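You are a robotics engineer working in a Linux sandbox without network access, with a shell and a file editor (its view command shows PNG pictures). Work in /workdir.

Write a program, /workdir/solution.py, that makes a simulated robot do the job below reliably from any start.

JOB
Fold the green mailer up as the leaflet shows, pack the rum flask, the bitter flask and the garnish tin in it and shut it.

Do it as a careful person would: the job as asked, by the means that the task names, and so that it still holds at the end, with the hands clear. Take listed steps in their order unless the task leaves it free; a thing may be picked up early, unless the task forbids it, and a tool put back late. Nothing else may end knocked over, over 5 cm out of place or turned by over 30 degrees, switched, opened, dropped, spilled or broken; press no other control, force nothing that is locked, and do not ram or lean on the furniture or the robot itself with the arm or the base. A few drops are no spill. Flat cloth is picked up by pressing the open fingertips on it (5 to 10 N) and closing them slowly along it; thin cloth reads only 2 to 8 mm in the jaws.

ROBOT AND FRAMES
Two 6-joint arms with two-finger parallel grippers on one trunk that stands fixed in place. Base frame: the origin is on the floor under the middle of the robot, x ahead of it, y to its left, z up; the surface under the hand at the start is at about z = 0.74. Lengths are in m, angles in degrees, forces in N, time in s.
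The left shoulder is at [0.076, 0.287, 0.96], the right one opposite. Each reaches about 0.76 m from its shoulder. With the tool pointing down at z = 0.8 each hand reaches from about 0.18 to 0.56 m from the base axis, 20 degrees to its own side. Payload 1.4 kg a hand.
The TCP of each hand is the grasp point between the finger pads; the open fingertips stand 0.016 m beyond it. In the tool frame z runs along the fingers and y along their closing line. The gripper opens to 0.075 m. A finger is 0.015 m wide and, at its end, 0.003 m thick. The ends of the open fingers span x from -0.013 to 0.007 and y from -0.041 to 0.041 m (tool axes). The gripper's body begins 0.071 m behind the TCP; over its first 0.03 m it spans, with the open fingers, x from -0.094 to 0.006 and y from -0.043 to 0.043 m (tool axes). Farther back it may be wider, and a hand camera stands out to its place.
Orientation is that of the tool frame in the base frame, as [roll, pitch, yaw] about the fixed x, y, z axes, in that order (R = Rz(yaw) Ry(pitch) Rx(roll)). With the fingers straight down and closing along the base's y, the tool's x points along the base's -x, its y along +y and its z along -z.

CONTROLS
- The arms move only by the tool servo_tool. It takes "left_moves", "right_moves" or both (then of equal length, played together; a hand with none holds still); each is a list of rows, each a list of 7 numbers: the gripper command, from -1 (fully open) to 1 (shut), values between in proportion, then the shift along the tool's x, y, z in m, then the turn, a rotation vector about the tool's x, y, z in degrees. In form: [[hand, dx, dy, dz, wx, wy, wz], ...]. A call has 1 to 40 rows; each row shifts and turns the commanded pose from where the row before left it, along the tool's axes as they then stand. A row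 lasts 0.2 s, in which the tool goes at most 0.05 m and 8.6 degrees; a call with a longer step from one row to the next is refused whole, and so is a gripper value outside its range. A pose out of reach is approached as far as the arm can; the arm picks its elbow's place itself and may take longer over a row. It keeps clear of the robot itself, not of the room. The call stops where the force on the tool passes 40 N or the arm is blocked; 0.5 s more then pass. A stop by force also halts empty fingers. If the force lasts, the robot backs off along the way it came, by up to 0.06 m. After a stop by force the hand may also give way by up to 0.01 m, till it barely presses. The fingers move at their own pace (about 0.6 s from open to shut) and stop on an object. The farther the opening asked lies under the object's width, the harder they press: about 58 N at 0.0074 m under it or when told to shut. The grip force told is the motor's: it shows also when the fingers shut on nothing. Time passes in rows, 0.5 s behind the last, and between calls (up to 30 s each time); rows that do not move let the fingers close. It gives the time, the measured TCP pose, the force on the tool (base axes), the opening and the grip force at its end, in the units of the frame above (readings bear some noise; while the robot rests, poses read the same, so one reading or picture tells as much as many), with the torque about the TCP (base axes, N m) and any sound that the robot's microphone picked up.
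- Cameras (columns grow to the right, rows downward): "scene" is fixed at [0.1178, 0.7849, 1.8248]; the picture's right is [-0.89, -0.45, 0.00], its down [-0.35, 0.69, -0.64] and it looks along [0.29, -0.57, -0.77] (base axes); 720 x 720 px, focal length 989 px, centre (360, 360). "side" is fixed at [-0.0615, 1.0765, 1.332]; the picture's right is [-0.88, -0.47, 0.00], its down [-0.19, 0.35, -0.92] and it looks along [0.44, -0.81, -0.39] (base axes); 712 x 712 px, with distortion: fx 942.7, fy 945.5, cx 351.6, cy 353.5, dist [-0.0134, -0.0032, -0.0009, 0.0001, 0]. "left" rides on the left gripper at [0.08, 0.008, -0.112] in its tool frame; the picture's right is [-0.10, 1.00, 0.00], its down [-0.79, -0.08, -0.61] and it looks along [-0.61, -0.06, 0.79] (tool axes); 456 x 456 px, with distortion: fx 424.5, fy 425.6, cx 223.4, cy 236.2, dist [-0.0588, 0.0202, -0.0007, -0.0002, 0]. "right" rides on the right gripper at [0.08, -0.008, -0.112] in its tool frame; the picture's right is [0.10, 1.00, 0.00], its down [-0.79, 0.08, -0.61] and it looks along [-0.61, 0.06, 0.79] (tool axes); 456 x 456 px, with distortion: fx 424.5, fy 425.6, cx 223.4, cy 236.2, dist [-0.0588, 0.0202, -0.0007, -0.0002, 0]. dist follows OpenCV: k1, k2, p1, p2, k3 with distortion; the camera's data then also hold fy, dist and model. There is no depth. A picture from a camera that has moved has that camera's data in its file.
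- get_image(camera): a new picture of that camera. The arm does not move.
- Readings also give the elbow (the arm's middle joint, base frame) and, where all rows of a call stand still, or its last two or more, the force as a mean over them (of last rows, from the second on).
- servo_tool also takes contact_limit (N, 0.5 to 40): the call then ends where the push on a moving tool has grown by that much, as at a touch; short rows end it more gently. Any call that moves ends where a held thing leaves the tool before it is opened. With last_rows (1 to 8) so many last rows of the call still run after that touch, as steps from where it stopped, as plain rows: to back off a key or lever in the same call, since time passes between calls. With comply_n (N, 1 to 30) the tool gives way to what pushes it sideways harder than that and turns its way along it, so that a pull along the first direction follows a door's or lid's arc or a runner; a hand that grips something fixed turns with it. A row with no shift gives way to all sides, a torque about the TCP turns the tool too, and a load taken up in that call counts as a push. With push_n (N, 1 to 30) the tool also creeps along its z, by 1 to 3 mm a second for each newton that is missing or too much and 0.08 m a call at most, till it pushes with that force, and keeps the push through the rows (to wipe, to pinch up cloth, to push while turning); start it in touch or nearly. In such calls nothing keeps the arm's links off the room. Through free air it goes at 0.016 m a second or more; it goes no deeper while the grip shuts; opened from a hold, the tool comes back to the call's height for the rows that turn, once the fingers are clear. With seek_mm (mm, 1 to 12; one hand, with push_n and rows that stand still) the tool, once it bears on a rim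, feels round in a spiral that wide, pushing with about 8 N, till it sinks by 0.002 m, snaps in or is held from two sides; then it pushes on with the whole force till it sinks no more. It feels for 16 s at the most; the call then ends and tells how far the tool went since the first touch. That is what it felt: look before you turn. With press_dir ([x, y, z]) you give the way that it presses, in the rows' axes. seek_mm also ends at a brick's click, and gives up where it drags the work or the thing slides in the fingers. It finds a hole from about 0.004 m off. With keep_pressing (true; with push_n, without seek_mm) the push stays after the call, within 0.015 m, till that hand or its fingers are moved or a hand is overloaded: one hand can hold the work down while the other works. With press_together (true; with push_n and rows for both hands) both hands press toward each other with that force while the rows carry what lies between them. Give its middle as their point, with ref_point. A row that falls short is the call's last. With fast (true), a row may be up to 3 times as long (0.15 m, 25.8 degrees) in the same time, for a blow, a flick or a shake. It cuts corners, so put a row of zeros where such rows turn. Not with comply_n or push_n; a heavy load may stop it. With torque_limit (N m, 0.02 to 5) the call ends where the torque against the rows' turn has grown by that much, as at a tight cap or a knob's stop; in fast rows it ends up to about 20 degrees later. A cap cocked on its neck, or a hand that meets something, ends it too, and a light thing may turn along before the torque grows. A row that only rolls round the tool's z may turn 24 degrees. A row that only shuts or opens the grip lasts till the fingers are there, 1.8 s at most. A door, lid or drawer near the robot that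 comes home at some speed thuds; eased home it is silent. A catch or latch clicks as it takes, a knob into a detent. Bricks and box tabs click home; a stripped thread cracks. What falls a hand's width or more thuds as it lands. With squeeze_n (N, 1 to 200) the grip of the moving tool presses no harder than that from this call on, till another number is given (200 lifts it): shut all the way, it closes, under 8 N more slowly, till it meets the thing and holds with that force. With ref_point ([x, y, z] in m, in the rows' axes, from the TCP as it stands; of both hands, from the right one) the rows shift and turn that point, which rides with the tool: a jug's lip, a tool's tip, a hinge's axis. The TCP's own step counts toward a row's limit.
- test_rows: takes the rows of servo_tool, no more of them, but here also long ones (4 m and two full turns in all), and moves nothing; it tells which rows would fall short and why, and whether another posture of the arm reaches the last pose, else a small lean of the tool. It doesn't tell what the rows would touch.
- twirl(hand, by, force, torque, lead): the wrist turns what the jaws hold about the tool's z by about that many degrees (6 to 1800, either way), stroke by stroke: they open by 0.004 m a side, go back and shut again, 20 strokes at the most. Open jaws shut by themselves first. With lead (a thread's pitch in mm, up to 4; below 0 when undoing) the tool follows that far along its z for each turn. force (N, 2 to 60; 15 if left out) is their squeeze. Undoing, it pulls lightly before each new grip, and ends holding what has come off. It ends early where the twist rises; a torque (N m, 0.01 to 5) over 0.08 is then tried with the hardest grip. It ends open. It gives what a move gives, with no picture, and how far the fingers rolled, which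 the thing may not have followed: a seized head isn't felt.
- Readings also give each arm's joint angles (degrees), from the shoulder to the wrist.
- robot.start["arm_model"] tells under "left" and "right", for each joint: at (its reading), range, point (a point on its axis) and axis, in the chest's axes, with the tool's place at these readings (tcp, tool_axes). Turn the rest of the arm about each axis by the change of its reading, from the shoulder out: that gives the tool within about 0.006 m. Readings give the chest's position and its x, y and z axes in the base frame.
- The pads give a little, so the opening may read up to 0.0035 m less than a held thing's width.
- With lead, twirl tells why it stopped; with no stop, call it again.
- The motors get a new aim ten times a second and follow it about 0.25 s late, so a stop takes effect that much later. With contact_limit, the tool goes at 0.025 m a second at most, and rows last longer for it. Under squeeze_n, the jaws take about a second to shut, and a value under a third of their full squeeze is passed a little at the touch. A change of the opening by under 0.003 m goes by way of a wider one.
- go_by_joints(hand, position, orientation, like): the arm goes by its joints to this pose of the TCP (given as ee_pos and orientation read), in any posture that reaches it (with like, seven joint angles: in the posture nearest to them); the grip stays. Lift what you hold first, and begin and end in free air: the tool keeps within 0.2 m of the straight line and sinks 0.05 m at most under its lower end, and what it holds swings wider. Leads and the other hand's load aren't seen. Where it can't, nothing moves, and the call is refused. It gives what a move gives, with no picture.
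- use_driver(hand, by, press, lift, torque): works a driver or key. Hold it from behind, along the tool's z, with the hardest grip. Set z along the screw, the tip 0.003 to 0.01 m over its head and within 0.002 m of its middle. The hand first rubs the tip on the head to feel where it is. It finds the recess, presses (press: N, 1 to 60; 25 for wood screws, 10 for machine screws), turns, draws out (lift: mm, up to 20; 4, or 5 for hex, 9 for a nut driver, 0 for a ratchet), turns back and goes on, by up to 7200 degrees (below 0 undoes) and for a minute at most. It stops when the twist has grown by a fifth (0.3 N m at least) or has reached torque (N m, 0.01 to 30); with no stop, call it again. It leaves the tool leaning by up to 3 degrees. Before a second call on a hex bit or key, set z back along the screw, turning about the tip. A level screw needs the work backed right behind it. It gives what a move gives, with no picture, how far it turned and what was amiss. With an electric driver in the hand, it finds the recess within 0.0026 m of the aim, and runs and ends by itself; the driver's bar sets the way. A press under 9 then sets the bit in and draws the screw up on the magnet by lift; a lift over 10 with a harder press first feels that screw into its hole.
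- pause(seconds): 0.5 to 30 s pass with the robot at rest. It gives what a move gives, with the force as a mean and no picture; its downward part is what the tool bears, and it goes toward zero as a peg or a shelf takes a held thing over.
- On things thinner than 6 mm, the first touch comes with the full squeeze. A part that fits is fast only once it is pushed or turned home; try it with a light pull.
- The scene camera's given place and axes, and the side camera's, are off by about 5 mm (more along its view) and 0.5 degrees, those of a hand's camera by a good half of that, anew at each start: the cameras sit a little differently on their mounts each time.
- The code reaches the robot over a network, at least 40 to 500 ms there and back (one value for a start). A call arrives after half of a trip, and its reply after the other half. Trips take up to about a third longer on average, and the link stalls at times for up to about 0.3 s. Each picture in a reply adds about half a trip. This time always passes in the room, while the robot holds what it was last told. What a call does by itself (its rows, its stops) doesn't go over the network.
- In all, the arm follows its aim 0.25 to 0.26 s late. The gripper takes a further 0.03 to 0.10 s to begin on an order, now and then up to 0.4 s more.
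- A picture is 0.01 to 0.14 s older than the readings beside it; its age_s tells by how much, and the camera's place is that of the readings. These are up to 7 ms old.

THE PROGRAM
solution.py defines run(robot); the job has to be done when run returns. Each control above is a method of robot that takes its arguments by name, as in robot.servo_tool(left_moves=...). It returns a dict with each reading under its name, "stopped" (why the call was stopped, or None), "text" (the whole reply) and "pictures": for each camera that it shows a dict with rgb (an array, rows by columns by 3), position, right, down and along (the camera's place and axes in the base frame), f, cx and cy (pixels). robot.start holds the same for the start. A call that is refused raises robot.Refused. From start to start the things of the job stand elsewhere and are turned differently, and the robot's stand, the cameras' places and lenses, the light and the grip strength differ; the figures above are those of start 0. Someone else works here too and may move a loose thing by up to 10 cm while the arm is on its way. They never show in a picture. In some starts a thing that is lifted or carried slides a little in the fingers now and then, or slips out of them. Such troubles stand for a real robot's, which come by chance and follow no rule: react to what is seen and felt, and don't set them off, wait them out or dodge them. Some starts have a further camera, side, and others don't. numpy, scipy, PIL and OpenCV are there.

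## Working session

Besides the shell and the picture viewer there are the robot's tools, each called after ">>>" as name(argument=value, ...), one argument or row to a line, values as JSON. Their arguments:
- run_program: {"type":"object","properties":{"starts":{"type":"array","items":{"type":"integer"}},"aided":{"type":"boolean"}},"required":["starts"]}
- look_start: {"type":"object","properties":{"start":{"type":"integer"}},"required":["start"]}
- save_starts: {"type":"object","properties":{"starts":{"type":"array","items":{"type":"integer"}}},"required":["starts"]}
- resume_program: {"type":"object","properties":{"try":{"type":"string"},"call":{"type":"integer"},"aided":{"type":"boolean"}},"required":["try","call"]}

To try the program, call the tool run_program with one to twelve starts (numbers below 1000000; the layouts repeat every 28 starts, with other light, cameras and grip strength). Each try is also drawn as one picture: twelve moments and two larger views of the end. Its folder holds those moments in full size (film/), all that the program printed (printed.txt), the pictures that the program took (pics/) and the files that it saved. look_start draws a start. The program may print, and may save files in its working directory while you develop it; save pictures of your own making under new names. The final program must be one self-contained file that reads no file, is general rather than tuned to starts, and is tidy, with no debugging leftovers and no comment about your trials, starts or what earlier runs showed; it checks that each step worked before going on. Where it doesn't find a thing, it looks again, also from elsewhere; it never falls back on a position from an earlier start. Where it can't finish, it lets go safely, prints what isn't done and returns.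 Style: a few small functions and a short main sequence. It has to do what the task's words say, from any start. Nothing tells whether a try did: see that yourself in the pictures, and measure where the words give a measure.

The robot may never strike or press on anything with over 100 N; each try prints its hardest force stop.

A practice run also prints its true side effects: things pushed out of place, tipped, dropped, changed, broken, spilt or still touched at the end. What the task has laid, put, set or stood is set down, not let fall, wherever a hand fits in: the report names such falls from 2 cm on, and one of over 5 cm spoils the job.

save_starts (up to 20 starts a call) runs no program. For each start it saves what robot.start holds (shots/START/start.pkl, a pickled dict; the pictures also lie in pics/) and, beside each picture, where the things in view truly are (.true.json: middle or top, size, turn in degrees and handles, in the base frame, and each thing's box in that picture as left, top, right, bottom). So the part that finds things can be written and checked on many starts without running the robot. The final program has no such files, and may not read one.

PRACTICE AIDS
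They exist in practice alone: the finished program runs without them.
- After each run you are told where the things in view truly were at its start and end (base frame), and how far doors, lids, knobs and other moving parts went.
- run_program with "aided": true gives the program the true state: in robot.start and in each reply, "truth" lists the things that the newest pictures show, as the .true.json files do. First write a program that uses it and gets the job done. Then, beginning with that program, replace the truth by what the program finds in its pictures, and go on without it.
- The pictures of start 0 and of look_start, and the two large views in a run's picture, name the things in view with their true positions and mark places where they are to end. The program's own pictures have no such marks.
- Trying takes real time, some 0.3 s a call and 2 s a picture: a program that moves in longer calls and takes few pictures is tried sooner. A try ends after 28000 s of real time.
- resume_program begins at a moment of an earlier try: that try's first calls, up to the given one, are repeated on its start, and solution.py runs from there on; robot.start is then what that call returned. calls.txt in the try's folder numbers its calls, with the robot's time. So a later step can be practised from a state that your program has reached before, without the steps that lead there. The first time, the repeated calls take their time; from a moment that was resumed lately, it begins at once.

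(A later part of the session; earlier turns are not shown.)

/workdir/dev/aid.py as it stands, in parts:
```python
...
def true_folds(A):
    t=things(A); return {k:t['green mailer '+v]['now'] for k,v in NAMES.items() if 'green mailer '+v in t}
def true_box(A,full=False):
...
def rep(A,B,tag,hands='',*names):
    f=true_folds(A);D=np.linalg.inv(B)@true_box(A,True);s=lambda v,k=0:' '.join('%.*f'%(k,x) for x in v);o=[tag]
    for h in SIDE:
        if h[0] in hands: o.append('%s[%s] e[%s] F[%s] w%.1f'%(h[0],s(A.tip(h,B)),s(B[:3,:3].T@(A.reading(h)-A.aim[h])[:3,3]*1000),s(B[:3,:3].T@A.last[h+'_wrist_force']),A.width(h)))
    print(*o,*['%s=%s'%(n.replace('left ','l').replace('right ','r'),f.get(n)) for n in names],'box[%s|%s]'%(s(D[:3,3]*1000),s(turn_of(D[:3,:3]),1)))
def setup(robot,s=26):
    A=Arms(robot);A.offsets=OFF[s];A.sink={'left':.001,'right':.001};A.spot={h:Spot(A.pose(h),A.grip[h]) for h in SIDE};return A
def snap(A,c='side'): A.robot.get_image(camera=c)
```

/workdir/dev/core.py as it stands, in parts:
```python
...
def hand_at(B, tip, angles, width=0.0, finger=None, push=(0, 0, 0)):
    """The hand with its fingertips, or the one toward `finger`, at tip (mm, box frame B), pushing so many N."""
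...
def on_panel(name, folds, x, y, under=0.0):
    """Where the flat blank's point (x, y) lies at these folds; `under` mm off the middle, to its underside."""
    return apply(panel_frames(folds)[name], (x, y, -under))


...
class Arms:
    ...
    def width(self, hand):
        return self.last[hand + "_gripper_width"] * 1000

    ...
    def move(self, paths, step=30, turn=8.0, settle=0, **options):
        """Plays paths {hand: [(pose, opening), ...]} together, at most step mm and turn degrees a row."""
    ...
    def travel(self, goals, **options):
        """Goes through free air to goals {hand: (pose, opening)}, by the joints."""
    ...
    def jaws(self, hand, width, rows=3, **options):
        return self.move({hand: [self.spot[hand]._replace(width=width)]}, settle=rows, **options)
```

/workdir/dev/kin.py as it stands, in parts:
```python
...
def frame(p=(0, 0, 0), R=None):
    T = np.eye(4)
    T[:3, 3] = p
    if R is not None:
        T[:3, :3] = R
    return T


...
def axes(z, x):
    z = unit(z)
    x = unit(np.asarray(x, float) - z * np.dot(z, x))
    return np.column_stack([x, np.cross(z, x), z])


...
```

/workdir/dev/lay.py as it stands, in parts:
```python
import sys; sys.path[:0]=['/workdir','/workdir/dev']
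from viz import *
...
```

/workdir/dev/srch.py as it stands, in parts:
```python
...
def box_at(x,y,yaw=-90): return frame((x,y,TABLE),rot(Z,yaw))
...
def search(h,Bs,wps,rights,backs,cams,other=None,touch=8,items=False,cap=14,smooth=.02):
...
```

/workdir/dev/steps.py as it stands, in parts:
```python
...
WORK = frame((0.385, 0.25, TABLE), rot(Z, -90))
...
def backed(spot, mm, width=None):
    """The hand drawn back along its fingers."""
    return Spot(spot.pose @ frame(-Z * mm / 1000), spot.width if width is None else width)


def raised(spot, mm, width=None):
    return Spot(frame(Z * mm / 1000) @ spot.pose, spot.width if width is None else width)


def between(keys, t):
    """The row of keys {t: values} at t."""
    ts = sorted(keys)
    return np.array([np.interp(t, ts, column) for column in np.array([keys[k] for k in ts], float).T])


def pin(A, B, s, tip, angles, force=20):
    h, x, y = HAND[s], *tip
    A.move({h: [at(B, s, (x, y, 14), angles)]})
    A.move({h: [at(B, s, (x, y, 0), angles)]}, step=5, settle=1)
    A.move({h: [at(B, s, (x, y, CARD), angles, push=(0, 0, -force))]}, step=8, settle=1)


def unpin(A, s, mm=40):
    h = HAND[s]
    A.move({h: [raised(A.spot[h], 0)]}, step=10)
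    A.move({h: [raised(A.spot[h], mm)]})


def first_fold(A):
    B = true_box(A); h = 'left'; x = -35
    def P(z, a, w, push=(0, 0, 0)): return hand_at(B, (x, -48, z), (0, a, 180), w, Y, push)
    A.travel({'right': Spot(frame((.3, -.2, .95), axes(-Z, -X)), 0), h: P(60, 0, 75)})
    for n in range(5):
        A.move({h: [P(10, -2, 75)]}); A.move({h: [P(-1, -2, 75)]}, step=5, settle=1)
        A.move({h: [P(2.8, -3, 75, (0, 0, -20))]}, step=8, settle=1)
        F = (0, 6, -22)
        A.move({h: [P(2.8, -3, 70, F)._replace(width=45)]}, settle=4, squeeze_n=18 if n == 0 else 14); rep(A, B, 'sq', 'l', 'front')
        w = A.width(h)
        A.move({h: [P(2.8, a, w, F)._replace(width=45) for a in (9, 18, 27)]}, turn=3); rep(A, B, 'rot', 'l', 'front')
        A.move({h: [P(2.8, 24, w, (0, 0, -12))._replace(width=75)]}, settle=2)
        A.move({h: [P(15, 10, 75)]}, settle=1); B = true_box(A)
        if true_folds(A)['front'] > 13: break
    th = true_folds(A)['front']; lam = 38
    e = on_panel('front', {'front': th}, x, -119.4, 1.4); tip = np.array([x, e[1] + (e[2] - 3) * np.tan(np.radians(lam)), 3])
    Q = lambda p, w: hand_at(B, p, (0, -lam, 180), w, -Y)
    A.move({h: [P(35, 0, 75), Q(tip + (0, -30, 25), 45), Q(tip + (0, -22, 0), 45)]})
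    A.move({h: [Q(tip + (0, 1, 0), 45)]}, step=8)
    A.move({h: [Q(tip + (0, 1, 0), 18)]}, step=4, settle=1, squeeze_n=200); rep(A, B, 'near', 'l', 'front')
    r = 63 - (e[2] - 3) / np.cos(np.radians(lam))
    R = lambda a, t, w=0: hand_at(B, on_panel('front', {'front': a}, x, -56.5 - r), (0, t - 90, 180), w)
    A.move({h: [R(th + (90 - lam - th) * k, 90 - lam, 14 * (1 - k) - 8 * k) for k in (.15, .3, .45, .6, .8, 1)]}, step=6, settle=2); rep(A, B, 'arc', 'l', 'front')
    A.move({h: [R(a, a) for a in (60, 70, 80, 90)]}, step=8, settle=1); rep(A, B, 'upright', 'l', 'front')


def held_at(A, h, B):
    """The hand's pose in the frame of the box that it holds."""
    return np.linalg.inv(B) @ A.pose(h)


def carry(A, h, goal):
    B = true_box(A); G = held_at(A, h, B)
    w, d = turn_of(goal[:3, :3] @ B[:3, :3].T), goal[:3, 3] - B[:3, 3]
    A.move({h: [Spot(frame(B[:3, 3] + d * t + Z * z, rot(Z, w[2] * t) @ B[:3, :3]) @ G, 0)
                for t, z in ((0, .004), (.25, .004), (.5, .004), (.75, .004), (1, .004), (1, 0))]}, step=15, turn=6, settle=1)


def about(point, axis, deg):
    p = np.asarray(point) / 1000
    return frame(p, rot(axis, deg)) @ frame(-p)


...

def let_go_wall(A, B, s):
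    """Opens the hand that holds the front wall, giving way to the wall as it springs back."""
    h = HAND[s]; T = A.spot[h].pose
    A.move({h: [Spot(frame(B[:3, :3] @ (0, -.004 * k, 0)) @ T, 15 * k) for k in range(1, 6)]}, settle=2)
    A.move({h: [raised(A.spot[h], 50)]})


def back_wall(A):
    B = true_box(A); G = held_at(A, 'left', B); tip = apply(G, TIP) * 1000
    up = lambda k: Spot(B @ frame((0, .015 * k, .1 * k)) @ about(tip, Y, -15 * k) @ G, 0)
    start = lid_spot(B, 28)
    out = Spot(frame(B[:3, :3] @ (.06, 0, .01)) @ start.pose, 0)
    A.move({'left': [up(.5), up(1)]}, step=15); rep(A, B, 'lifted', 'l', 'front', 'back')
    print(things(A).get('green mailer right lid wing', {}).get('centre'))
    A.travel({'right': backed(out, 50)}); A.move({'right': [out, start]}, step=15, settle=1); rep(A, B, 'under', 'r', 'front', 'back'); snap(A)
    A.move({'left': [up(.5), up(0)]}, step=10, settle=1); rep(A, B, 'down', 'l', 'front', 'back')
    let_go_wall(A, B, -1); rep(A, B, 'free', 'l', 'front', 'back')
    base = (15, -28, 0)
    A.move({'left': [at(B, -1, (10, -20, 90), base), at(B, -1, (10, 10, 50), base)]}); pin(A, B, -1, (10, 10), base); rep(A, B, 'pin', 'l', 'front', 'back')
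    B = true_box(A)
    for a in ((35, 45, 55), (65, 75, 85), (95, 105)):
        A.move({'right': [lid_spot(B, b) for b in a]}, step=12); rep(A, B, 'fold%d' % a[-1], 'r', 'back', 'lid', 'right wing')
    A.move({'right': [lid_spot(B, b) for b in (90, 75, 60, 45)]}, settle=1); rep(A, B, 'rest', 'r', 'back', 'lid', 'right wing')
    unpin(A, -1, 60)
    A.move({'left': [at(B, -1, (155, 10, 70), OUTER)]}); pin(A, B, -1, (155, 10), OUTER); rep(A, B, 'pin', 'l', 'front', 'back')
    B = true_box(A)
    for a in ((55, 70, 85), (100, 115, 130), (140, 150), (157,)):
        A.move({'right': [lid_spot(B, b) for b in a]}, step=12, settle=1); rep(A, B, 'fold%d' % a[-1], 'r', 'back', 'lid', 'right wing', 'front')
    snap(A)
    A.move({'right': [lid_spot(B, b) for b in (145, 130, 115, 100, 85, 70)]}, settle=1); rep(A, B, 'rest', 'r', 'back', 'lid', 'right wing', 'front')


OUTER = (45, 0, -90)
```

```bash
cd /workdir; cp dev/steps.py dev/steps_old.py; python3 - <<'E'
s=open('dev/steps.py').read()
a=s.index('def first_fold'); b=s.index('def held_at')
s=s[:a]+'''def crease_frame(B, name):
    """A frame on the table at the middle of the front wall's or the flap's crease, the panel toward its -y."""
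    return B @ (frame((0, -0.0565, 0)) if name == "front" else frame((0, 0.2292, 0), rot(Z, 180)))


LENGTH = {"front": 62.9, "flap": 56.6}


def ratchet(A, h, name, x, camera):
    """Creases a flat panel: one finger pins beside its crease while the other levers its edge up."""
    for n in range(6):
        B = true_box(A); E = crease_frame(B, name)
        P = lambda z, a, w, push=(0, 0, 0): hand_at(E, (x, 6.5, z), (0, a, camera), w, Y, push)
        if n == 0: A.travel({h: P(60, 0, 75)})
        A.move({h: [P(10, -2, 75)]}); A.move({h: [P(-1, -2, 75)]}, step=5, settle=1)
        A.move({h: [P(2.8, -3, 75, (0, 0, -20))]}, step=8, settle=1)
        F, shut = (0, 6, -22), LENGTH[name] - 18
        A.move({h: [P(2.8, -3, LENGTH[name] + 7, F)._replace(width=shut)]}, settle=4, squeeze_n=18 if n == 0 else 14); rep(A, B, 'sq', h[0], name)
        w = A.width(h)
        A.move({h: [P(2.8, a, w, F)._replace(width=shut) for a in (9, 18, 27)]}, turn=3); rep(A, B, 'rot', h[0], name)
        A.move({h: [P(2.8, 24, w, (0, 0, -12))._replace(width=75)]}, settle=2)
        A.move({h: [P(15, 10, 75)]}, settle=1); rep(A, B, 'rest', h[0], name)
        if true_folds(A)[name] > 15: break
    A.move({h: [P(40, 0, 75)]})


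def pinch_low(A, h, x, camera):
    """Slips a finger under the front wall's raised edge, pinches the wall and stands it up."""
    B = true_box(A); th = true_folds(A)['front']; lam = 38
    e = on_panel('front', {'front': th}, x, -119.4, 1.4); tip = np.array([x, e[1] + (e[2] - 3) * np.tan(np.radians(lam)), 3])
    Q = lambda p, w: hand_at(B, p, (0, -lam, camera), w, -Y)
    A.move({h: [Q(tip + (0, -30, 25), 45), Q(tip + (0, -22, 0), 45)]})
    A.move({h: [Q(tip + (0, -1, 0), 45)]}, step=8)
    A.move({h: [Q(tip + (0, -1, 0), 20)]}, step=4, settle=1, squeeze_n=200); rep(A, B, 'near', h[0], 'front')
    A.jaws(h, 0); rep(A, B, 'clamp', h[0], 'front')
    r = 63 - (e[2] - 3) / np.cos(np.radians(lam))
    R = lambda a, t: hand_at(B, on_panel('front', {'front': a}, x, -56.5 - r), (0, t - 90, camera))
    A.move({h: [R(90 - lam, 90 - lam)] + [R(a, a) for a in (60, 70, 80, 90)]}, step=8, settle=1); rep(A, B, 'upright', h[0], 'front')


'''+s[b:]
s=s[:s.index('def back_wall')]+'''OUTER = (45, 0, -90)
FIRST = frame((0.44, 0.21, TABLE))
SWEEP = {0: (-35, 50, 180), 30: (-30, 45, 180), 60: (-20, 30, 180), 90: (-10, 15, 180), 120: (-10, 15, 180)}


def raise_back(A):
    B = true_box(A); base = (0, -45, 180)
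    L = lambda a, y=272, under=6: hand_at(B, on_panel('lid', {'back': a}, -30, y, under - 10), between(SWEEP, a))
    out = hand_at(B, (-30, 310, 4), SWEEP[0])
    A.travel({'right': hand_at(B, (0, 0, 70), base), 'left': raised(out, 40)})
    pin(A, B, 1, (0, 0), base); rep(A, B, 'pin', 'r', 'front'); B = true_box(A)
    A.move({'left': [out]}); A.move({'left': [L(0)]}, step=10, settle=1); rep(A, B, 'under', 'l', 'flap', 'lid', 'back')
    for a in ((8, 16, 24, 32), (40, 50, 60), (70, 80, 90), (100, 110, 120), (127,)):
        A.move({'left': [L(b) for b in a]}, step=20); rep(A, B, 'fold%d' % a[-1], 'lr', 'flap', 'lid', 'back')
    snap(A, 'scene')
    A.move({'left': [L(b, 272, 10) for b in (110, 95, 80, 65)] + [L(55, 300, 25)]}, settle=1); rep(A, B, 'rest', 'l', 'flap', 'lid', 'back', 'front')
    unpin(A, 1)
'''
open('dev/steps.py','w').write(s)
E
cat > solution.py <<'E'
import sys; sys.path[:0]=['/workdir/dev']
from steps import *
def run(robot):
    A=setup(robot)
    A.travel({'right': Spot(frame((.3, -.2, .95), axes(-Z, -X)), 0)})
    ratchet(A,'left','front',-35,180)
    pinch_low(A,'left',-35,180)
    carry(A,'left',FIRST);B=true_box(A);rep(A,FIRST,'carried','l','front')
    let_go_wall(A,B,-1);rep(A,B,'free','l','front')
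    ratchet(A,'left','flap',30,0)
    raise_back(A)
E
```

```text
(no output)
```

>>> run_program(
  starts=[26],
  aided=true,
)

```text
start 26: the program crashed; ended at 98 s after 55 calls; force stops 0; side effects: none; picture: runs/026_start26/film.png
truly, at the start (base frame, m): green mailer middle [0.434, 0.072, 0.741], turned -97.0 degrees; rum flask middle [0.603, -0.36, 0.76], turned 101.0 degrees; green mailer inside top [0.437, 0.071, 0.743], turned -97.0 degrees; bitter flask middle [0.585, -0.27, 0.76], turned 97.0 degrees; garnish tin middle [0.567, -0.18, 0.759], turned 104.0 degrees; green mailer front wall middle [0.346, 0.082, 0.741], turned to 0.0 degrees (shut 90.0, open 0.0); green mailer right front ear middle [0.334, -0.038, 0.741], turned to -0.0 degrees (shut 90.0, open 0.0); green mailer left front ear middle [0.361, 0.201, 0.741], turned to -0.0 degrees (shut 90.0, open 0.0); green mailer right outer wall middle [0.419, -0.058, 0.741], turned to -0.0 degrees (shut 90.0, open 0.0); green mailer right wall top middle [0.415, -0.092, 0.741], turned to 0.0 degrees (shut 90.0, open 0.0); green mailer right inner wall middle [0.411, -0.126, 0.741], turned to 0.0 degrees (shut 90.0, open 0.0); green mailer left outer wall middle [0.448, 0.201, 0.741], turned to -0.0 degrees (shut 90.0, open 0.0); green mailer back wall middle [0.521, 0.062, 0.741], turned to -0.0 degrees (shut 90.0, open 0.0); green mailer right back ear middle [0.506, -0.057, 0.741], turned to 0.0 degrees (shut 90.0, open 0.0); green mailer left wall top middle [0.452, 0.235, 0.741], turned to 0.0 degrees (shut 90.0, open 0.0); green mailer left inner wall middle [0.456, 0.269, 0.741], turned to 0.0 degrees (shut 90.0, open 0.0)
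truly, at the end (base frame, m): green mailer middle [0.446, 0.235, 0.742], turned -3.0 degrees; rum flask middle [0.614, -0.353, 0.76], turned 90.0 degrees; green mailer inside top [0.446, 0.239, 0.743], turned -3.0 degrees; bitter flask middle [0.613, -0.261, 0.76], turned 86.0 degrees; garnish tin middle [0.613, -0.169, 0.759], turned 93.0 degrees; green mailer tuck flap middle [0.459, 0.491, 0.75], turned to 17.5 degrees (shut 90.0, open 0.0); green mailer lid middle [0.455, 0.41, 0.742], turned to 0.0 degrees (shut 90.0, open 0.0); green mailer left lid wing middle [0.345, 0.416, 0.742], turned to 0.8 degrees (shut 90.0, open 0.0); green mailer right lid wing middle [0.565, 0.405, 0.742], turned to 0.1 degrees (shut 90.0, open 0.0); green mailer back wall middle [0.45, 0.324, 0.742], turned to -0.1 degrees (shut 90.0, open 0.0); green mailer left back ear middle [0.33, 0.328, 0.742], turned to 0.9 degrees (shut 90.0, open 0.0); green mailer right back ear middle [0.57, 0.316, 0.742], turned to 0.1 degrees (shut 90.0, open 0.0); green mailer left outer wall middle [0.316, 0.242, 0.742], turned to -0.0 degrees (shut 90.0, open 0.0); green mailer left wall top middle [0.281, 0.244, 0.742], turned to -0.0 degrees (shut 90.0, open 0.0); green mailer right outer wall middle [0.576, 0.229, 0.742], turned to -0.0 degrees (shut 90.0, open 0.0); green mailer left inner wall middle [0.247, 0.245, 0.742], turned to -0.0 degrees (shut 90.0, open 0.0)
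truly, parts that move: green mailer front wall turns from 90 (shut) to 0 (open) degrees: 0 at the start, 0 to 86.3 on the way, 47.1 at the end; green mailer right front ear turns from 90 (shut) to 0 (open) degrees: -0 at the start, -0 to -0 on the way, 0 at the end; green mailer left front ear turns from 90 (shut) to 0 (open) degrees: -0 at the start, -0 to -0 on the way, 0 at the end; green mailer right outer wall turns from 90 (shut) to 0 (open) degrees: -0 at the start, -0.4 to 0.3 on the way, -0 at the end; green mailer right wall top turns from 90 (shut) to 0 (open) degrees: 0 at the start, -0.1 to 0 on the way, 0 at the end; green mailer right inner wall turns from 90 (shut) to 0 (open) degrees: 0 at the start, -0.1 to 0 on the way, -0.1 at the end; green mailer left outer wall turns from 90 (shut) to 0 (open) degrees: -0 at the start, -0 to 0.9 on the way, -0 at the end; green mailer back wall turns from 90 (shut) to 0 (open) degrees: -0 at the start, -0.1 to 0.5 on the way, -0.1 at the end
] e[-8 -1 8] F[-1 -2 19] w65.5 front=4.4 box[-0 -1 0|0.1 -0.0 0.0]
rot l[-37 -82 14] e[-11 -32 21] F[-2 -8 15] w59.1 front=33.0 box[0 3 0|0.2 0.0 -0.0]
rest l[-35 -87 20] e[-0 -0 -1] F[1 2 1] w75.0 front=9.6 box[0 3 0|0.1 -0.0 -0.1]
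sq l[-36 -88 -2] e[-9 -1 8] F[-1 -4 19] w64.5 front=9.6 box[-0 -2 0|0.1 -0.0 0.2]
rot l[-37 -83 14] e[-11 -34 22] F[-1 -9 14] w58.7 front=39.2 box[0 1 0|0.2 -0.0 0.1]
rest l[-35 -87 21] e[-0 0 -1] F[2 5 -2] w74.9 front=14.0 box[0 2 0|0.2 -0.0 -0.0]
sq l[-35 -89 -2] e[-9 -1 8] F[2 -2 20] w63.3 front=13.8 box[0 -2 0|0.1 -0.0 0.3]
rot l[-37 -83 15] e[-11 -34 22] F[-2 -9 14] w57.2 front=45.5 box[-0 -0 0|0.3 0.0 0.1]
rest l[-35 -87 20] e[-0 -0 -1] F[2 2 -2] w74.9 front=18.0 box[-0 0 0|0.2 0.0 0.2]
near l[-34 -97 9] e[0 -0 0] F[-2 0 2] w20.0 front=18.1 box[-0 6 0|0.1 -0.0 -0.2]
clamp l[-35 -79 28] e[0 17 18] F[1 -5 11] w3.1 front=41.2 box[-3 14 0|0.4 0.0 1.8]
upright l[-36 -50 45] e[-1 6 2] F[-1 -1 2] w2.7 front=86.3 box[-2 12 0|0.2 0.0 1.5]
carried l[-34 -58 46] e[1 3 1] F[2 0 2] w2.7 front=86.2 box[5 0 1|-0.1 -0.5 -1.6]
free l[-39 -81 93] e[-0 1 -2] F[1 -0 -2] w75.3 front=47.1 box[0 26 0|0.3 0.0 -1.2]
sq l[-29 257 -3] e[0 15 11] F[-0 4 20] w62.4 flap=0.2 box[-0 2 1|-0.1 -0.0 -0.0]
rot l[-29 252 12] e[3 35 21] F[-0 9 16] w56.3 flap=31.8 box[-0 1 0|-0.1 -0.2 -0.1]
rest l[-30 262 21] e[-0 2 -1] F[-4 -2 0] w74.5 flap=10.1 box[-0 -2 1|-0.1 -0.1 -0.1]
sq l[-30 256 -4] e[-0 15 11] F[2 6 21] w62.6 flap=10.2 box[-0 3 1|-0.1 -0.1 -0.0]
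rot l[-29 251 12] e[3 34 21] F[-1 8 19] w57.9 flap=43.3 box[-0 3 1|-0.1 -0.0 -0.0]
rest l[-29 261 20] e[1 1 -1] F[-3 -1 1] w74.8 flap=17.5 box[-0 2 1|-0.0 -0.0 0.0]
Traceback (most recent call last):
  File "solution.py", line 11, in run
    raise_back(A)
    ~~~~~~~~~~^^^
  File "/workdir/dev/steps.py", line 128, in raise_back
    A.travel({'right': hand_at(B, (0, 0, 70), base), 'left': raised(out, 40)})
    ~~~~~~~~^^^^^^^^^^^^^^^^^^^^^^^^^^^^^^^^^^^^^^^^^^^^^^^^^^^^^^^^^^^^^^^^^^
  File "/workdir/dev/core.py", line 98, in travel
    self.to_aim(h, T)
    ~~~~~~~~~~~^^^^^^
  File "/workdir/dev/core.py", line 56, in to_aim
    raise Trouble("the %s arm cannot reach a pose %s %s" % (hand, T[:3, 3].round(3), joints(hand, T)))
core.Trouble: the right arm cannot reach a pose [0.447 0.224 0.822] None
```

```bash
cd /workdir/dev; cat > t.py <<'E'
from srch import *
Bs=[box_at(.43,.23,0),box_at(.41,.19,0),box_at(.42,.21,0)]
for y in (0,-10):
  for back in (110,125):
    print(y,back);search('right',Bs,[dict(tip=(x,y,3),folds={'front':45,'back':back,'flap':17},on=['base'],sign=-1) for x in (0,)],range(-50,1,10),range(-50,-9,10),range(120,260,15))
E
time python3 t.py
```

```text
0 110
   [0 0 3] (-10, -40, 195) 0 body ['', '', '']
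0 125
   [0 0 3] (-20, -40, 180) -3 body ['', '', '']
-10 110
   [  0 -10   3] (-30, -30, 180) -2 body ['', '', '']
-10 125
   [  0 -10   3] (-40, -40, 180) -3 body ['', '', '']
real	0m10.384s
user	0m10.413s
sys	0m0.084s
```

```bash
cd /workdir; python3 - <<'E'
s=open('dev/steps.py').read()
a=s.index('def let_go_wall'); b=s.index('OUTER = ')
s=s[:a]+'''def let_go_wall(A, h, B, rest=47):
    """Lets the front wall lean back to where it rests, then opens the hand and draws it off."""
    T = A.spot[h].pose
    lean = lambda a: B @ about((0, -56.5, 1.4), X, a) @ np.linalg.inv(B) @ T
    A.move({h: [Spot(lean(a), 0) for a in np.linspace(0, 90 - rest, 5)[1:]]}, step=12)
    A.jaws(h, 30, rows=1)
    A.move({h: [backed(A.spot[h], 30), raised(backed(A.spot[h], 30), 50)]})


def pinch_wall(A, h, x, camera):
    """Pinches the creased front wall along its slope and stands it up."""
    B = true_box(A); th = true_folds(A)['front']
    R = lambda a, r, w=0: hand_at(B, on_panel('front', {'front': a}, x, -56.5 - r), (0, a - 90, camera), w)
    A.travel({h: R(th, 100, 40)}); A.move({h: [R(th, 42, 40)]}, step=15, settle=1)
    A.jaws(h, 0, squeeze_n=200); rep(A, B, 'clamp', h[0], 'front')
    A.move({h: [R(a, 42) for a in np.linspace(th, 90, 5)[1:]]}, step=12, settle=1); rep(A, B, 'upright', h[0], 'front')


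'''+s[b:]
s=s.replace("(0.44, 0.21, TABLE)","(0.42, 0.21, TABLE)").replace("base = (0, -45, 180)","base = (-20, -40, 185)").replace("(100, 110, 120), (127,)","(100, 110), (120,)")
open('dev/steps.py','w').write(s)
E
grep -n "" runs/026_start26/calls.txt | sed -n 30,45p
cat > solution.py <<'E'
import sys; sys.path[:0]=['/workdir/dev']
from steps import *
def run(robot):
    A=setup(robot)
    carry(A,'left',FIRST);B=true_box(A);rep(A,FIRST,'carried','l','front')
    let_go_wall(A,'left',B);rep(A,B,'free','l','front')
    ratchet(A,'left','flap',30,0)
    raise_back(A)
    A.travel({'right': Spot(frame((.3, -.2, .95), axes(-Z, -X)), 0)})
    A.move({'left':[raised(A.spot['left'],40)]})
E
```

```text
30:30 52.6 s servo_tool
31:31 53.7 s servo_tool
32:32 55.6 s servo_tool
33:33 56.9 s servo_tool
34:34 58.5 s servo_tool
35:35 60.2 s servo_tool
36:36 63.5 s servo_tool
37:37 68.0 s servo_tool
38:38 70.0 s servo_tool
39:39 71.1 s servo_tool
40:40 74.0 s servo_tool
41:41 75.3 s servo_tool
42:42 76.8 s servo_tool
43:43 78.0 s servo_tool
44:44 79.9 s servo_tool
45:45 82.4 s servo_tool
```

```bash
cd /workdir; sed -i "s/;o=\[tag\]/;o=['%.0f'%A.last['clock'],tag]/" dev/aid.py; grep -n "o=\[" dev/aid.py | cut -c1-50
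```

```text
22:    f=true_folds(A);D=np.linalg.inv(B)@true_box
```

>>> resume_program(
  try="026_start26",
  call=36,
  aided=true,
)

```text
start 26: the program crashed; ended at 68 s after 1 calls; force stops 0; side effects: gift box front is still touched; picture: runs/027_start26/film.png
truly, at the start (base frame, m): green mailer middle [0.434, 0.072, 0.741], turned -97.0 degrees; rum flask middle [0.603, -0.36, 0.76], turned 101.0 degrees; green mailer inside top [0.437, 0.071, 0.743], turned -97.0 degrees; bitter flask middle [0.585, -0.27, 0.76], turned 97.0 degrees; garnish tin middle [0.567, -0.18, 0.759], turned 104.0 degrees; green mailer front wall middle [0.346, 0.082, 0.741], turned to 0.0 degrees (shut 90.0, open 0.0); green mailer right front ear middle [0.334, -0.038, 0.741], turned to -0.0 degrees (shut 90.0, open 0.0); green mailer left front ear middle [0.361, 0.201, 0.741], turned to -0.0 degrees (shut 90.0, open 0.0); green mailer right outer wall middle [0.419, -0.058, 0.741], turned to -0.0 degrees (shut 90.0, open 0.0); green mailer right wall top middle [0.415, -0.092, 0.741], turned to 0.0 degrees (shut 90.0, open 0.0); green mailer right inner wall middle [0.411, -0.126, 0.741], turned to 0.0 degrees (shut 90.0, open 0.0); green mailer left outer wall middle [0.448, 0.201, 0.741], turned to -0.0 degrees (shut 90.0, open 0.0); green mailer back wall middle [0.521, 0.062, 0.741], turned to -0.0 degrees (shut 90.0, open 0.0); green mailer right back ear middle [0.506, -0.057, 0.741], turned to 0.0 degrees (shut 90.0, open 0.0); green mailer left wall top middle [0.452, 0.235, 0.741], turned to 0.0 degrees (shut 90.0, open 0.0); green mailer left inner wall middle [0.456, 0.269, 0.741], turned to 0.0 degrees (shut 90.0, open 0.0)
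truly, at the end (base frame, m): green mailer middle [0.423, 0.2, 0.741], turned -3.0 degrees; rum flask middle [0.612, -0.353, 0.76], turned 91.0 degrees; green mailer inside top [0.423, 0.204, 0.743], turned -3.0 degrees; bitter flask middle [0.609, -0.261, 0.76], turned 88.0 degrees; garnish tin middle [0.606, -0.169, 0.759], turned 95.0 degrees; green mailer front wall middle [0.42, 0.142, 0.773], turned to 87.5 degrees (shut 90.0, open 0.0); green mailer left front ear middle [0.3, 0.148, 0.772], turned to 0.0 degrees (shut 90.0, open 0.0); green mailer left outer wall middle [0.293, 0.207, 0.741], turned to 0.0 degrees (shut 90.0, open 0.0); green mailer left wall top middle [0.258, 0.209, 0.742], turned to -0.1 degrees (shut 90.0, open 0.0); green mailer right front ear middle [0.54, 0.135, 0.772], turned to -0.0 degrees (shut 90.0, open 0.0); green mailer back wall middle [0.428, 0.288, 0.742], turned to 0.0 degrees (shut 90.0, open 0.0); green mailer left back ear middle [0.308, 0.293, 0.742], turned to 0.2 degrees (shut 90.0, open 0.0); green mailer left inner wall middle [0.224, 0.211, 0.741], turned to -0.0 degrees (shut 90.0, open 0.0); green mailer right outer wall middle [0.553, 0.192, 0.742], turned to 0.0 degrees (shut 90.0, open 0.0); green mailer right wall top middle [0.588, 0.19, 0.742], turned to -0.0 degrees (shut 90.0, open 0.0); green mailer right back ear middle [0.548, 0.279, 0.742], turned to 0.1 degrees (shut 90.0, open 0.0)
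truly, parts that move: green mailer front wall turns from 90 (shut) to 0 (open) degrees: 0 at the start, 0 to 87.5 on the way, 87.5 at the end; green mailer right front ear turns from 90 (shut) to 0 (open) degrees: -0 at the start, -0 to -0 on the way, -0 at the end; green mailer left front ear turns from 90 (shut) to 0 (open) degrees: -0 at the start, -0 to -0 on the way, 0 at the end; green mailer right outer wall turns from 90 (shut) to 0 (open) degrees: -0 at the start, -0 to 0.1 on the way, 0 at the end; green mailer right wall top turns from 90 (shut) to 0 (open) degrees: 0 at the start, 0 to 0 on the way, -0 at the end; green mailer right inner wall turns from 90 (shut) to 0 (open) degrees: 0 at the start, 0 to 0 on the way, -0 at the end; green mailer left outer wall turns from 90 (shut) to 0 (open) degrees: -0 at the start, -0 to 0.4 on the way, 0 at the end; green mailer back wall turns from 90 (shut) to 0 (open) degrees: -0 at the start, -0.1 to -0 on the way, 0 at the end
68 carried l[-39 -65 47] e[-2 -3 -1] F[-0 -0 11] w2.3 front=87.5 box[3 -11 0|0.4 -0.0 -3.3]
Traceback (most recent call last):
  File "solution.py", line 6, in run
    let_go_wall(A,'left',B);rep(A,B,'free','l','front')
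    ~~~~~~~~~~~^^^^^^^^^^^^
  File "/workdir/dev/steps.py", line 116, in let_go_wall
    A.move({h: [Spot(lean(a), 0) for a in np.linspace(0, 90 - rest, 5)[1:]]}, step=12)
    ~~~~~~^^^^^^^^^^^^^^^^^^^^^^^^^^^^^^^^^^^^^^^^^^^^^^^^^^^^^^^^^^^^^^^^^^^^^^^^^^^^
  File "/workdir/dev/core.py", line 73, in move
    goals = {h: (self.to_aim(h, s.pose, s.load), s.width) for h, s in zip(paths, stage)}
                 ~~~~~~~~~~~^^^^^^^^^^^^^^^^^^^
  File "/workdir/dev/core.py", line 56, in to_aim
    raise Trouble("the %s arm cannot reach a pose %s %s" % (hand, T[:3, 3].round(3), joints(hand, T)))
core.Trouble: the left arm cannot reach a pose [0.383 0.104 0.789] [ 41.09815744  74.94813693  42.37909444  95.15685363 123.938471
  50.83545767]
```

```bash
cd /workdir; python3 - <<'E'
s=open('dev/steps.py').read()
a=s.index('def let_go_wall'); b=s.index('OUTER = ')
s=s[:a]+'''def let_go_wall(A, h, B, lean=20):
    """Leans the held front wall outward, then opens the hand, giving way as the wall springs back."""
    T = A.spot[h].pose
    leant = lambda a: B @ about((0, -56.5, 1.4), X, a) @ np.linalg.inv(B) @ T
    A.move({h: [Spot(leant(a), 0) for a in (lean / 2, lean)]}, step=12)
    A.move({h: [Spot(frame(B[:3, :3] @ (0, -.005 * k, 0)) @ leant(lean), 10 * k) for k in range(1, 5)]}, settle=2)
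    A.move({h: [backed(A.spot[h], 50)]})


def pinch_wall(A, h, x, camera, lean=20):
    """Pinches the creased front wall and stands it up."""
    B = true_box(A); th = true_folds(A)['front']
    R = lambda a, t, w=0: hand_at(B, on_panel('front', {'front': a}, x, -56.5 - 42), (0, -t, camera), w)
    A.travel({h: backed(R(th, lean, 45), 60)}); A.move({h: [R(th, lean, 45)]}, step=15, settle=1)
    A.jaws(h, 0, squeeze_n=200); rep(A, B, 'clamp', h[0], 'front')
    A.move({h: [R(90 - t, t) for t in (lean, lean / 2, 0)]}, step=12, settle=1); rep(A, B, 'upright', h[0], 'front')


'''+s[b:]
open('dev/steps.py','w').write(s)
E
cat > solution.py <<'E'
import sys; sys.path[:0]=['/workdir/dev']
from steps import *
def run(robot):
    A=setup(robot)
    carry(A,'left',FIRST);B=true_box(A);rep(A,FIRST,'carried','l','front')
    let_go_wall(A,'left',B);rep(A,B,'free','l','front')
    ratchet(A,'left','flap',30,0)
    raise_back(A)
    A.travel({'right': Spot(frame((.3, -.2, .95), axes(-Z, -X)), 0)})
    A.move({'left':[raised(A.spot['left'],100)]})
    pinch_wall(A,'left',-35,180)
    carry(A,'left',WORK);B=true_box(A);rep(A,WORK,'carried','l','front')
    let_go_wall(A,'left',B,35);rep(A,B,'free','l','front')
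E
cat > dev/dry.py <<'E'
# dry run of solution.py on a kinematic stand-in: reach and trunk checks only
E
```

```text
(no output)
```

>>> resume_program(
  try="026_start26",
  call=36,
  aided=true,
)

```text
start 26: the program crashed; ended at 130 s after 36 calls; force stops 1, the hardest at 40 N; side effects: none; picture: runs/028_start26/film.png
truly, at the start (base frame, m): green mailer middle [0.434, 0.072, 0.741], turned -97.0 degrees; rum flask middle [0.603, -0.36, 0.76], turned 101.0 degrees; green mailer inside top [0.437, 0.071, 0.743], turned -97.0 degrees; bitter flask middle [0.585, -0.27, 0.76], turned 97.0 degrees; garnish tin middle [0.567, -0.18, 0.759], turned 104.0 degrees; green mailer front wall middle [0.346, 0.082, 0.741], turned to 0.0 degrees (shut 90.0, open 0.0); green mailer right front ear middle [0.334, -0.038, 0.741], turned to -0.0 degrees (shut 90.0, open 0.0); green mailer left front ear middle [0.361, 0.201, 0.741], turned to -0.0 degrees (shut 90.0, open 0.0); green mailer right outer wall middle [0.419, -0.058, 0.741], turned to -0.0 degrees (shut 90.0, open 0.0); green mailer right wall top middle [0.415, -0.092, 0.741], turned to 0.0 degrees (shut 90.0, open 0.0); green mailer right inner wall middle [0.411, -0.126, 0.741], turned to 0.0 degrees (shut 90.0, open 0.0); green mailer left outer wall middle [0.448, 0.201, 0.741], turned to -0.0 degrees (shut 90.0, open 0.0); green mailer back wall middle [0.521, 0.062, 0.741], turned to -0.0 degrees (shut 90.0, open 0.0); green mailer right back ear middle [0.506, -0.057, 0.741], turned to 0.0 degrees (shut 90.0, open 0.0); green mailer left wall top middle [0.452, 0.235, 0.741], turned to 0.0 degrees (shut 90.0, open 0.0); green mailer left inner wall middle [0.456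, 0.269, 0.741], turned to 0.0 degrees (shut 90.0, open 0.0)
truly, at the end (base frame, m): green mailer middle [0.418, 0.171, 0.741], turned 5.0 degrees; rum flask middle [0.612, -0.353, 0.76], turned 91.0 degrees; green mailer inside top [0.418, 0.175, 0.743], turned 5.0 degrees; bitter flask middle [0.609, -0.261, 0.76], turned 88.0 degrees; garnish tin middle [0.606, -0.169, 0.759], turned 95.0 degrees; green mailer tuck flap middle [0.401, 0.375, 0.875], turned to 20.7 degrees (shut 90.0, open 0.0); green mailer lid middle [0.406, 0.319, 0.816], turned to 0.5 degrees (shut 90.0, open 0.0); green mailer left lid wing middle [0.296, 0.31, 0.816], turned to 0.3 degrees (shut 90.0, open 0.0); green mailer right lid wing middle [0.516, 0.329, 0.816], turned to 0.2 degrees (shut 90.0, open 0.0); green mailer back wall middle [0.412, 0.252, 0.761], turned to 38.7 degrees (shut 90.0, open 0.0); green mailer left back ear middle [0.292, 0.241, 0.76], turned to 0.2 degrees (shut 90.0, open 0.0); green mailer right back ear middle [0.531, 0.261, 0.76], turned to 0.1 degrees (shut 90.0, open 0.0); green mailer left front ear middle [0.305, 0.084, 0.763], turned to 0.0 degrees (shut 90.0, open 0.0); green mailer front wall middle [0.425, 0.094, 0.764], turned to 46.4 degrees (shut 90.0, open 0.0); goods board middle [0.61, -0.261, 0.745], turned 1.0 degrees; green mailer left outer wall middle [0.289, 0.161, 0.742], turned to 0.0 degrees (shut 90.0, open 0.0)
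truly, parts that move: green mailer front wall turns from 90 (shut) to 0 (open) degrees: 0 at the start, 0 to 87.5 on the way, 46.4 at the end; green mailer right front ear turns from 90 (shut) to 0 (open) degrees: -0 at the start, -0 to -0 on the way, -0 at the end; green mailer left front ear turns from 90 (shut) to 0 (open) degrees: -0 at the start, -0 to -0 on the way, 0 at the end; green mailer right outer wall turns from 90 (shut) to 0 (open) degrees: -0 at the start, -0 to 0.1 on the way, 0.1 at the end; green mailer right wall top turns from 90 (shut) to 0 (open) degrees: 0 at the start, 0 to 0 on the way, 0 at the end; green mailer right inner wall turns from 90 (shut) to 0 (open) degrees: 0 at the start, 0 to 0 on the way, 0 at the end; green mailer left outer wall turns from 90 (shut) to 0 (open) degrees: -0 at the start, -0 to 0.3 on the way, 0 at the end; green mailer back wall turns from 90 (shut) to 0 (open) degrees: -0 at the start, -0 to 91.5 on the way, 38.7 at the end
11.8 box[-0 3 1|-0.1 -0.1 -0.1]
92 sq l[-40 256 -4] e[-10 14 8] F[2 5 28] w66.7 flap=11.8 box[-0 4 0|-0.1 -0.1 -0.1]
95 rot l[-40 249 10] e[-8 29 16] F[1 4 28] w60.2 flap=46.4 box[-0 3 0|-0.0 -0.1 -0.1]
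98 rest l[-37 259 14] e[-7 -0 -8] F[1 -0 -1] w75.1 flap=19.0 box[-0 3 1|-0.0 -0.1 -0.1]
108 pin r[1 2 -0] e[19 44 50] F[-2 -3 18] w0.0 front=47.1 box[1 3 -0|0.1 0.1 0.0]
STOP stopped in row 5 (left hand): the force on the tool passed its limit at 40 N (the readings are from after the stop); the commanded pose is now the measured one []
111 under l[-34 291 3] e[0 0 0] F[-2 -2 2] w0.0 flap=19.0 lid=-0.0 back=0.0 box[0 0 0|0.2 -0.0 0.0]
113 fold32 l[-30 239 114] e[-0 2 -5] F[-0 1 -3] w0.0 r[3 6 9] e[22 51 59] F[-1 -2 5] w0.0 flap=25.8 lid=11.8 back=15.0 box[2 -10 1|1.6 0.1 -0.6]
115 fold60 l[-28 165 186] e[2 4 -4] F[3 4 1] w0.0 r[3 6 9] e[22 51 59] F[-2 -2 2] w0.0 flap=29.4 lid=13.4 back=40.6 box[2 -10 1|1.6 0.2 -0.5]
117 fold90 l[-30 55 215] e[0 2 -2] F[2 1 0] w0.0 r[2 5 9] e[21 50 59] F[-0 -2 2] w0.0 flap=28.5 lid=10.6 back=65.1 box[2 -43 0|0.5 -0.1 6.3]
119 fold110 l[-29 -20 203] e[1 1 1] F[3 2 3] w0.0 r[2 5 8] e[21 49 58] F[-1 -0 2] w0.0 flap=28.8 lid=10.9 back=84.8 box[2 -50 0|0.1 0.1 8.0]
STOP None ['left hand out of reach, approached as far as the arm can: row 2 (row 2: the arm would meet the other arm; short by 0.012 m and 0.0 degrees)']
120 fold120 l[-29 -42 194] e[0 0 0] F[1 4 10] w0.0 r[2 4 7] e[21 49 57] F[-0 -2 3] w0.0 flap=25.5 lid=11.7 back=91.5 box[2 -50 0|0.1 0.1 8.0]
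123 rest l[-33 206 186] e[-2 -2 -7] F[-2 -2 -0] w0.0 flap=20.7 lid=0.5 back=38.7 front=46.4 box[2 -50 -0|0.2 0.1 8.1]
Traceback (most recent call last):
  File "solution.py", line 10, in run
    A.move({'left':[raised(A.spot['left'],100)]})
    ~~~~~~^^^^^^^^^^^^^^^^^^^^^^^^^^^^^^^^^^^^^^^
  File "/workdir/dev/core.py", line 73, in move
    goals = {h: (self.to_aim(h, s.pose, s.load), s.width) for h, s in zip(paths, stage)}
                 ~~~~~~~~~~~^^^^^^^^^^^^^^^^^^^
  File "/workdir/dev/core.py", line 56, in to_aim
    raise Trouble("the %s arm cannot reach a pose %s %s" % (hand, T[:3, 3].round(3), joints(hand, T)))
core.Trouble: the left arm cannot reach a pose [0.398 0.44  1.046] [-35.7538261   32.49656077  52.3510441   97.20229193  51.65650623
 -33.39594182]
```

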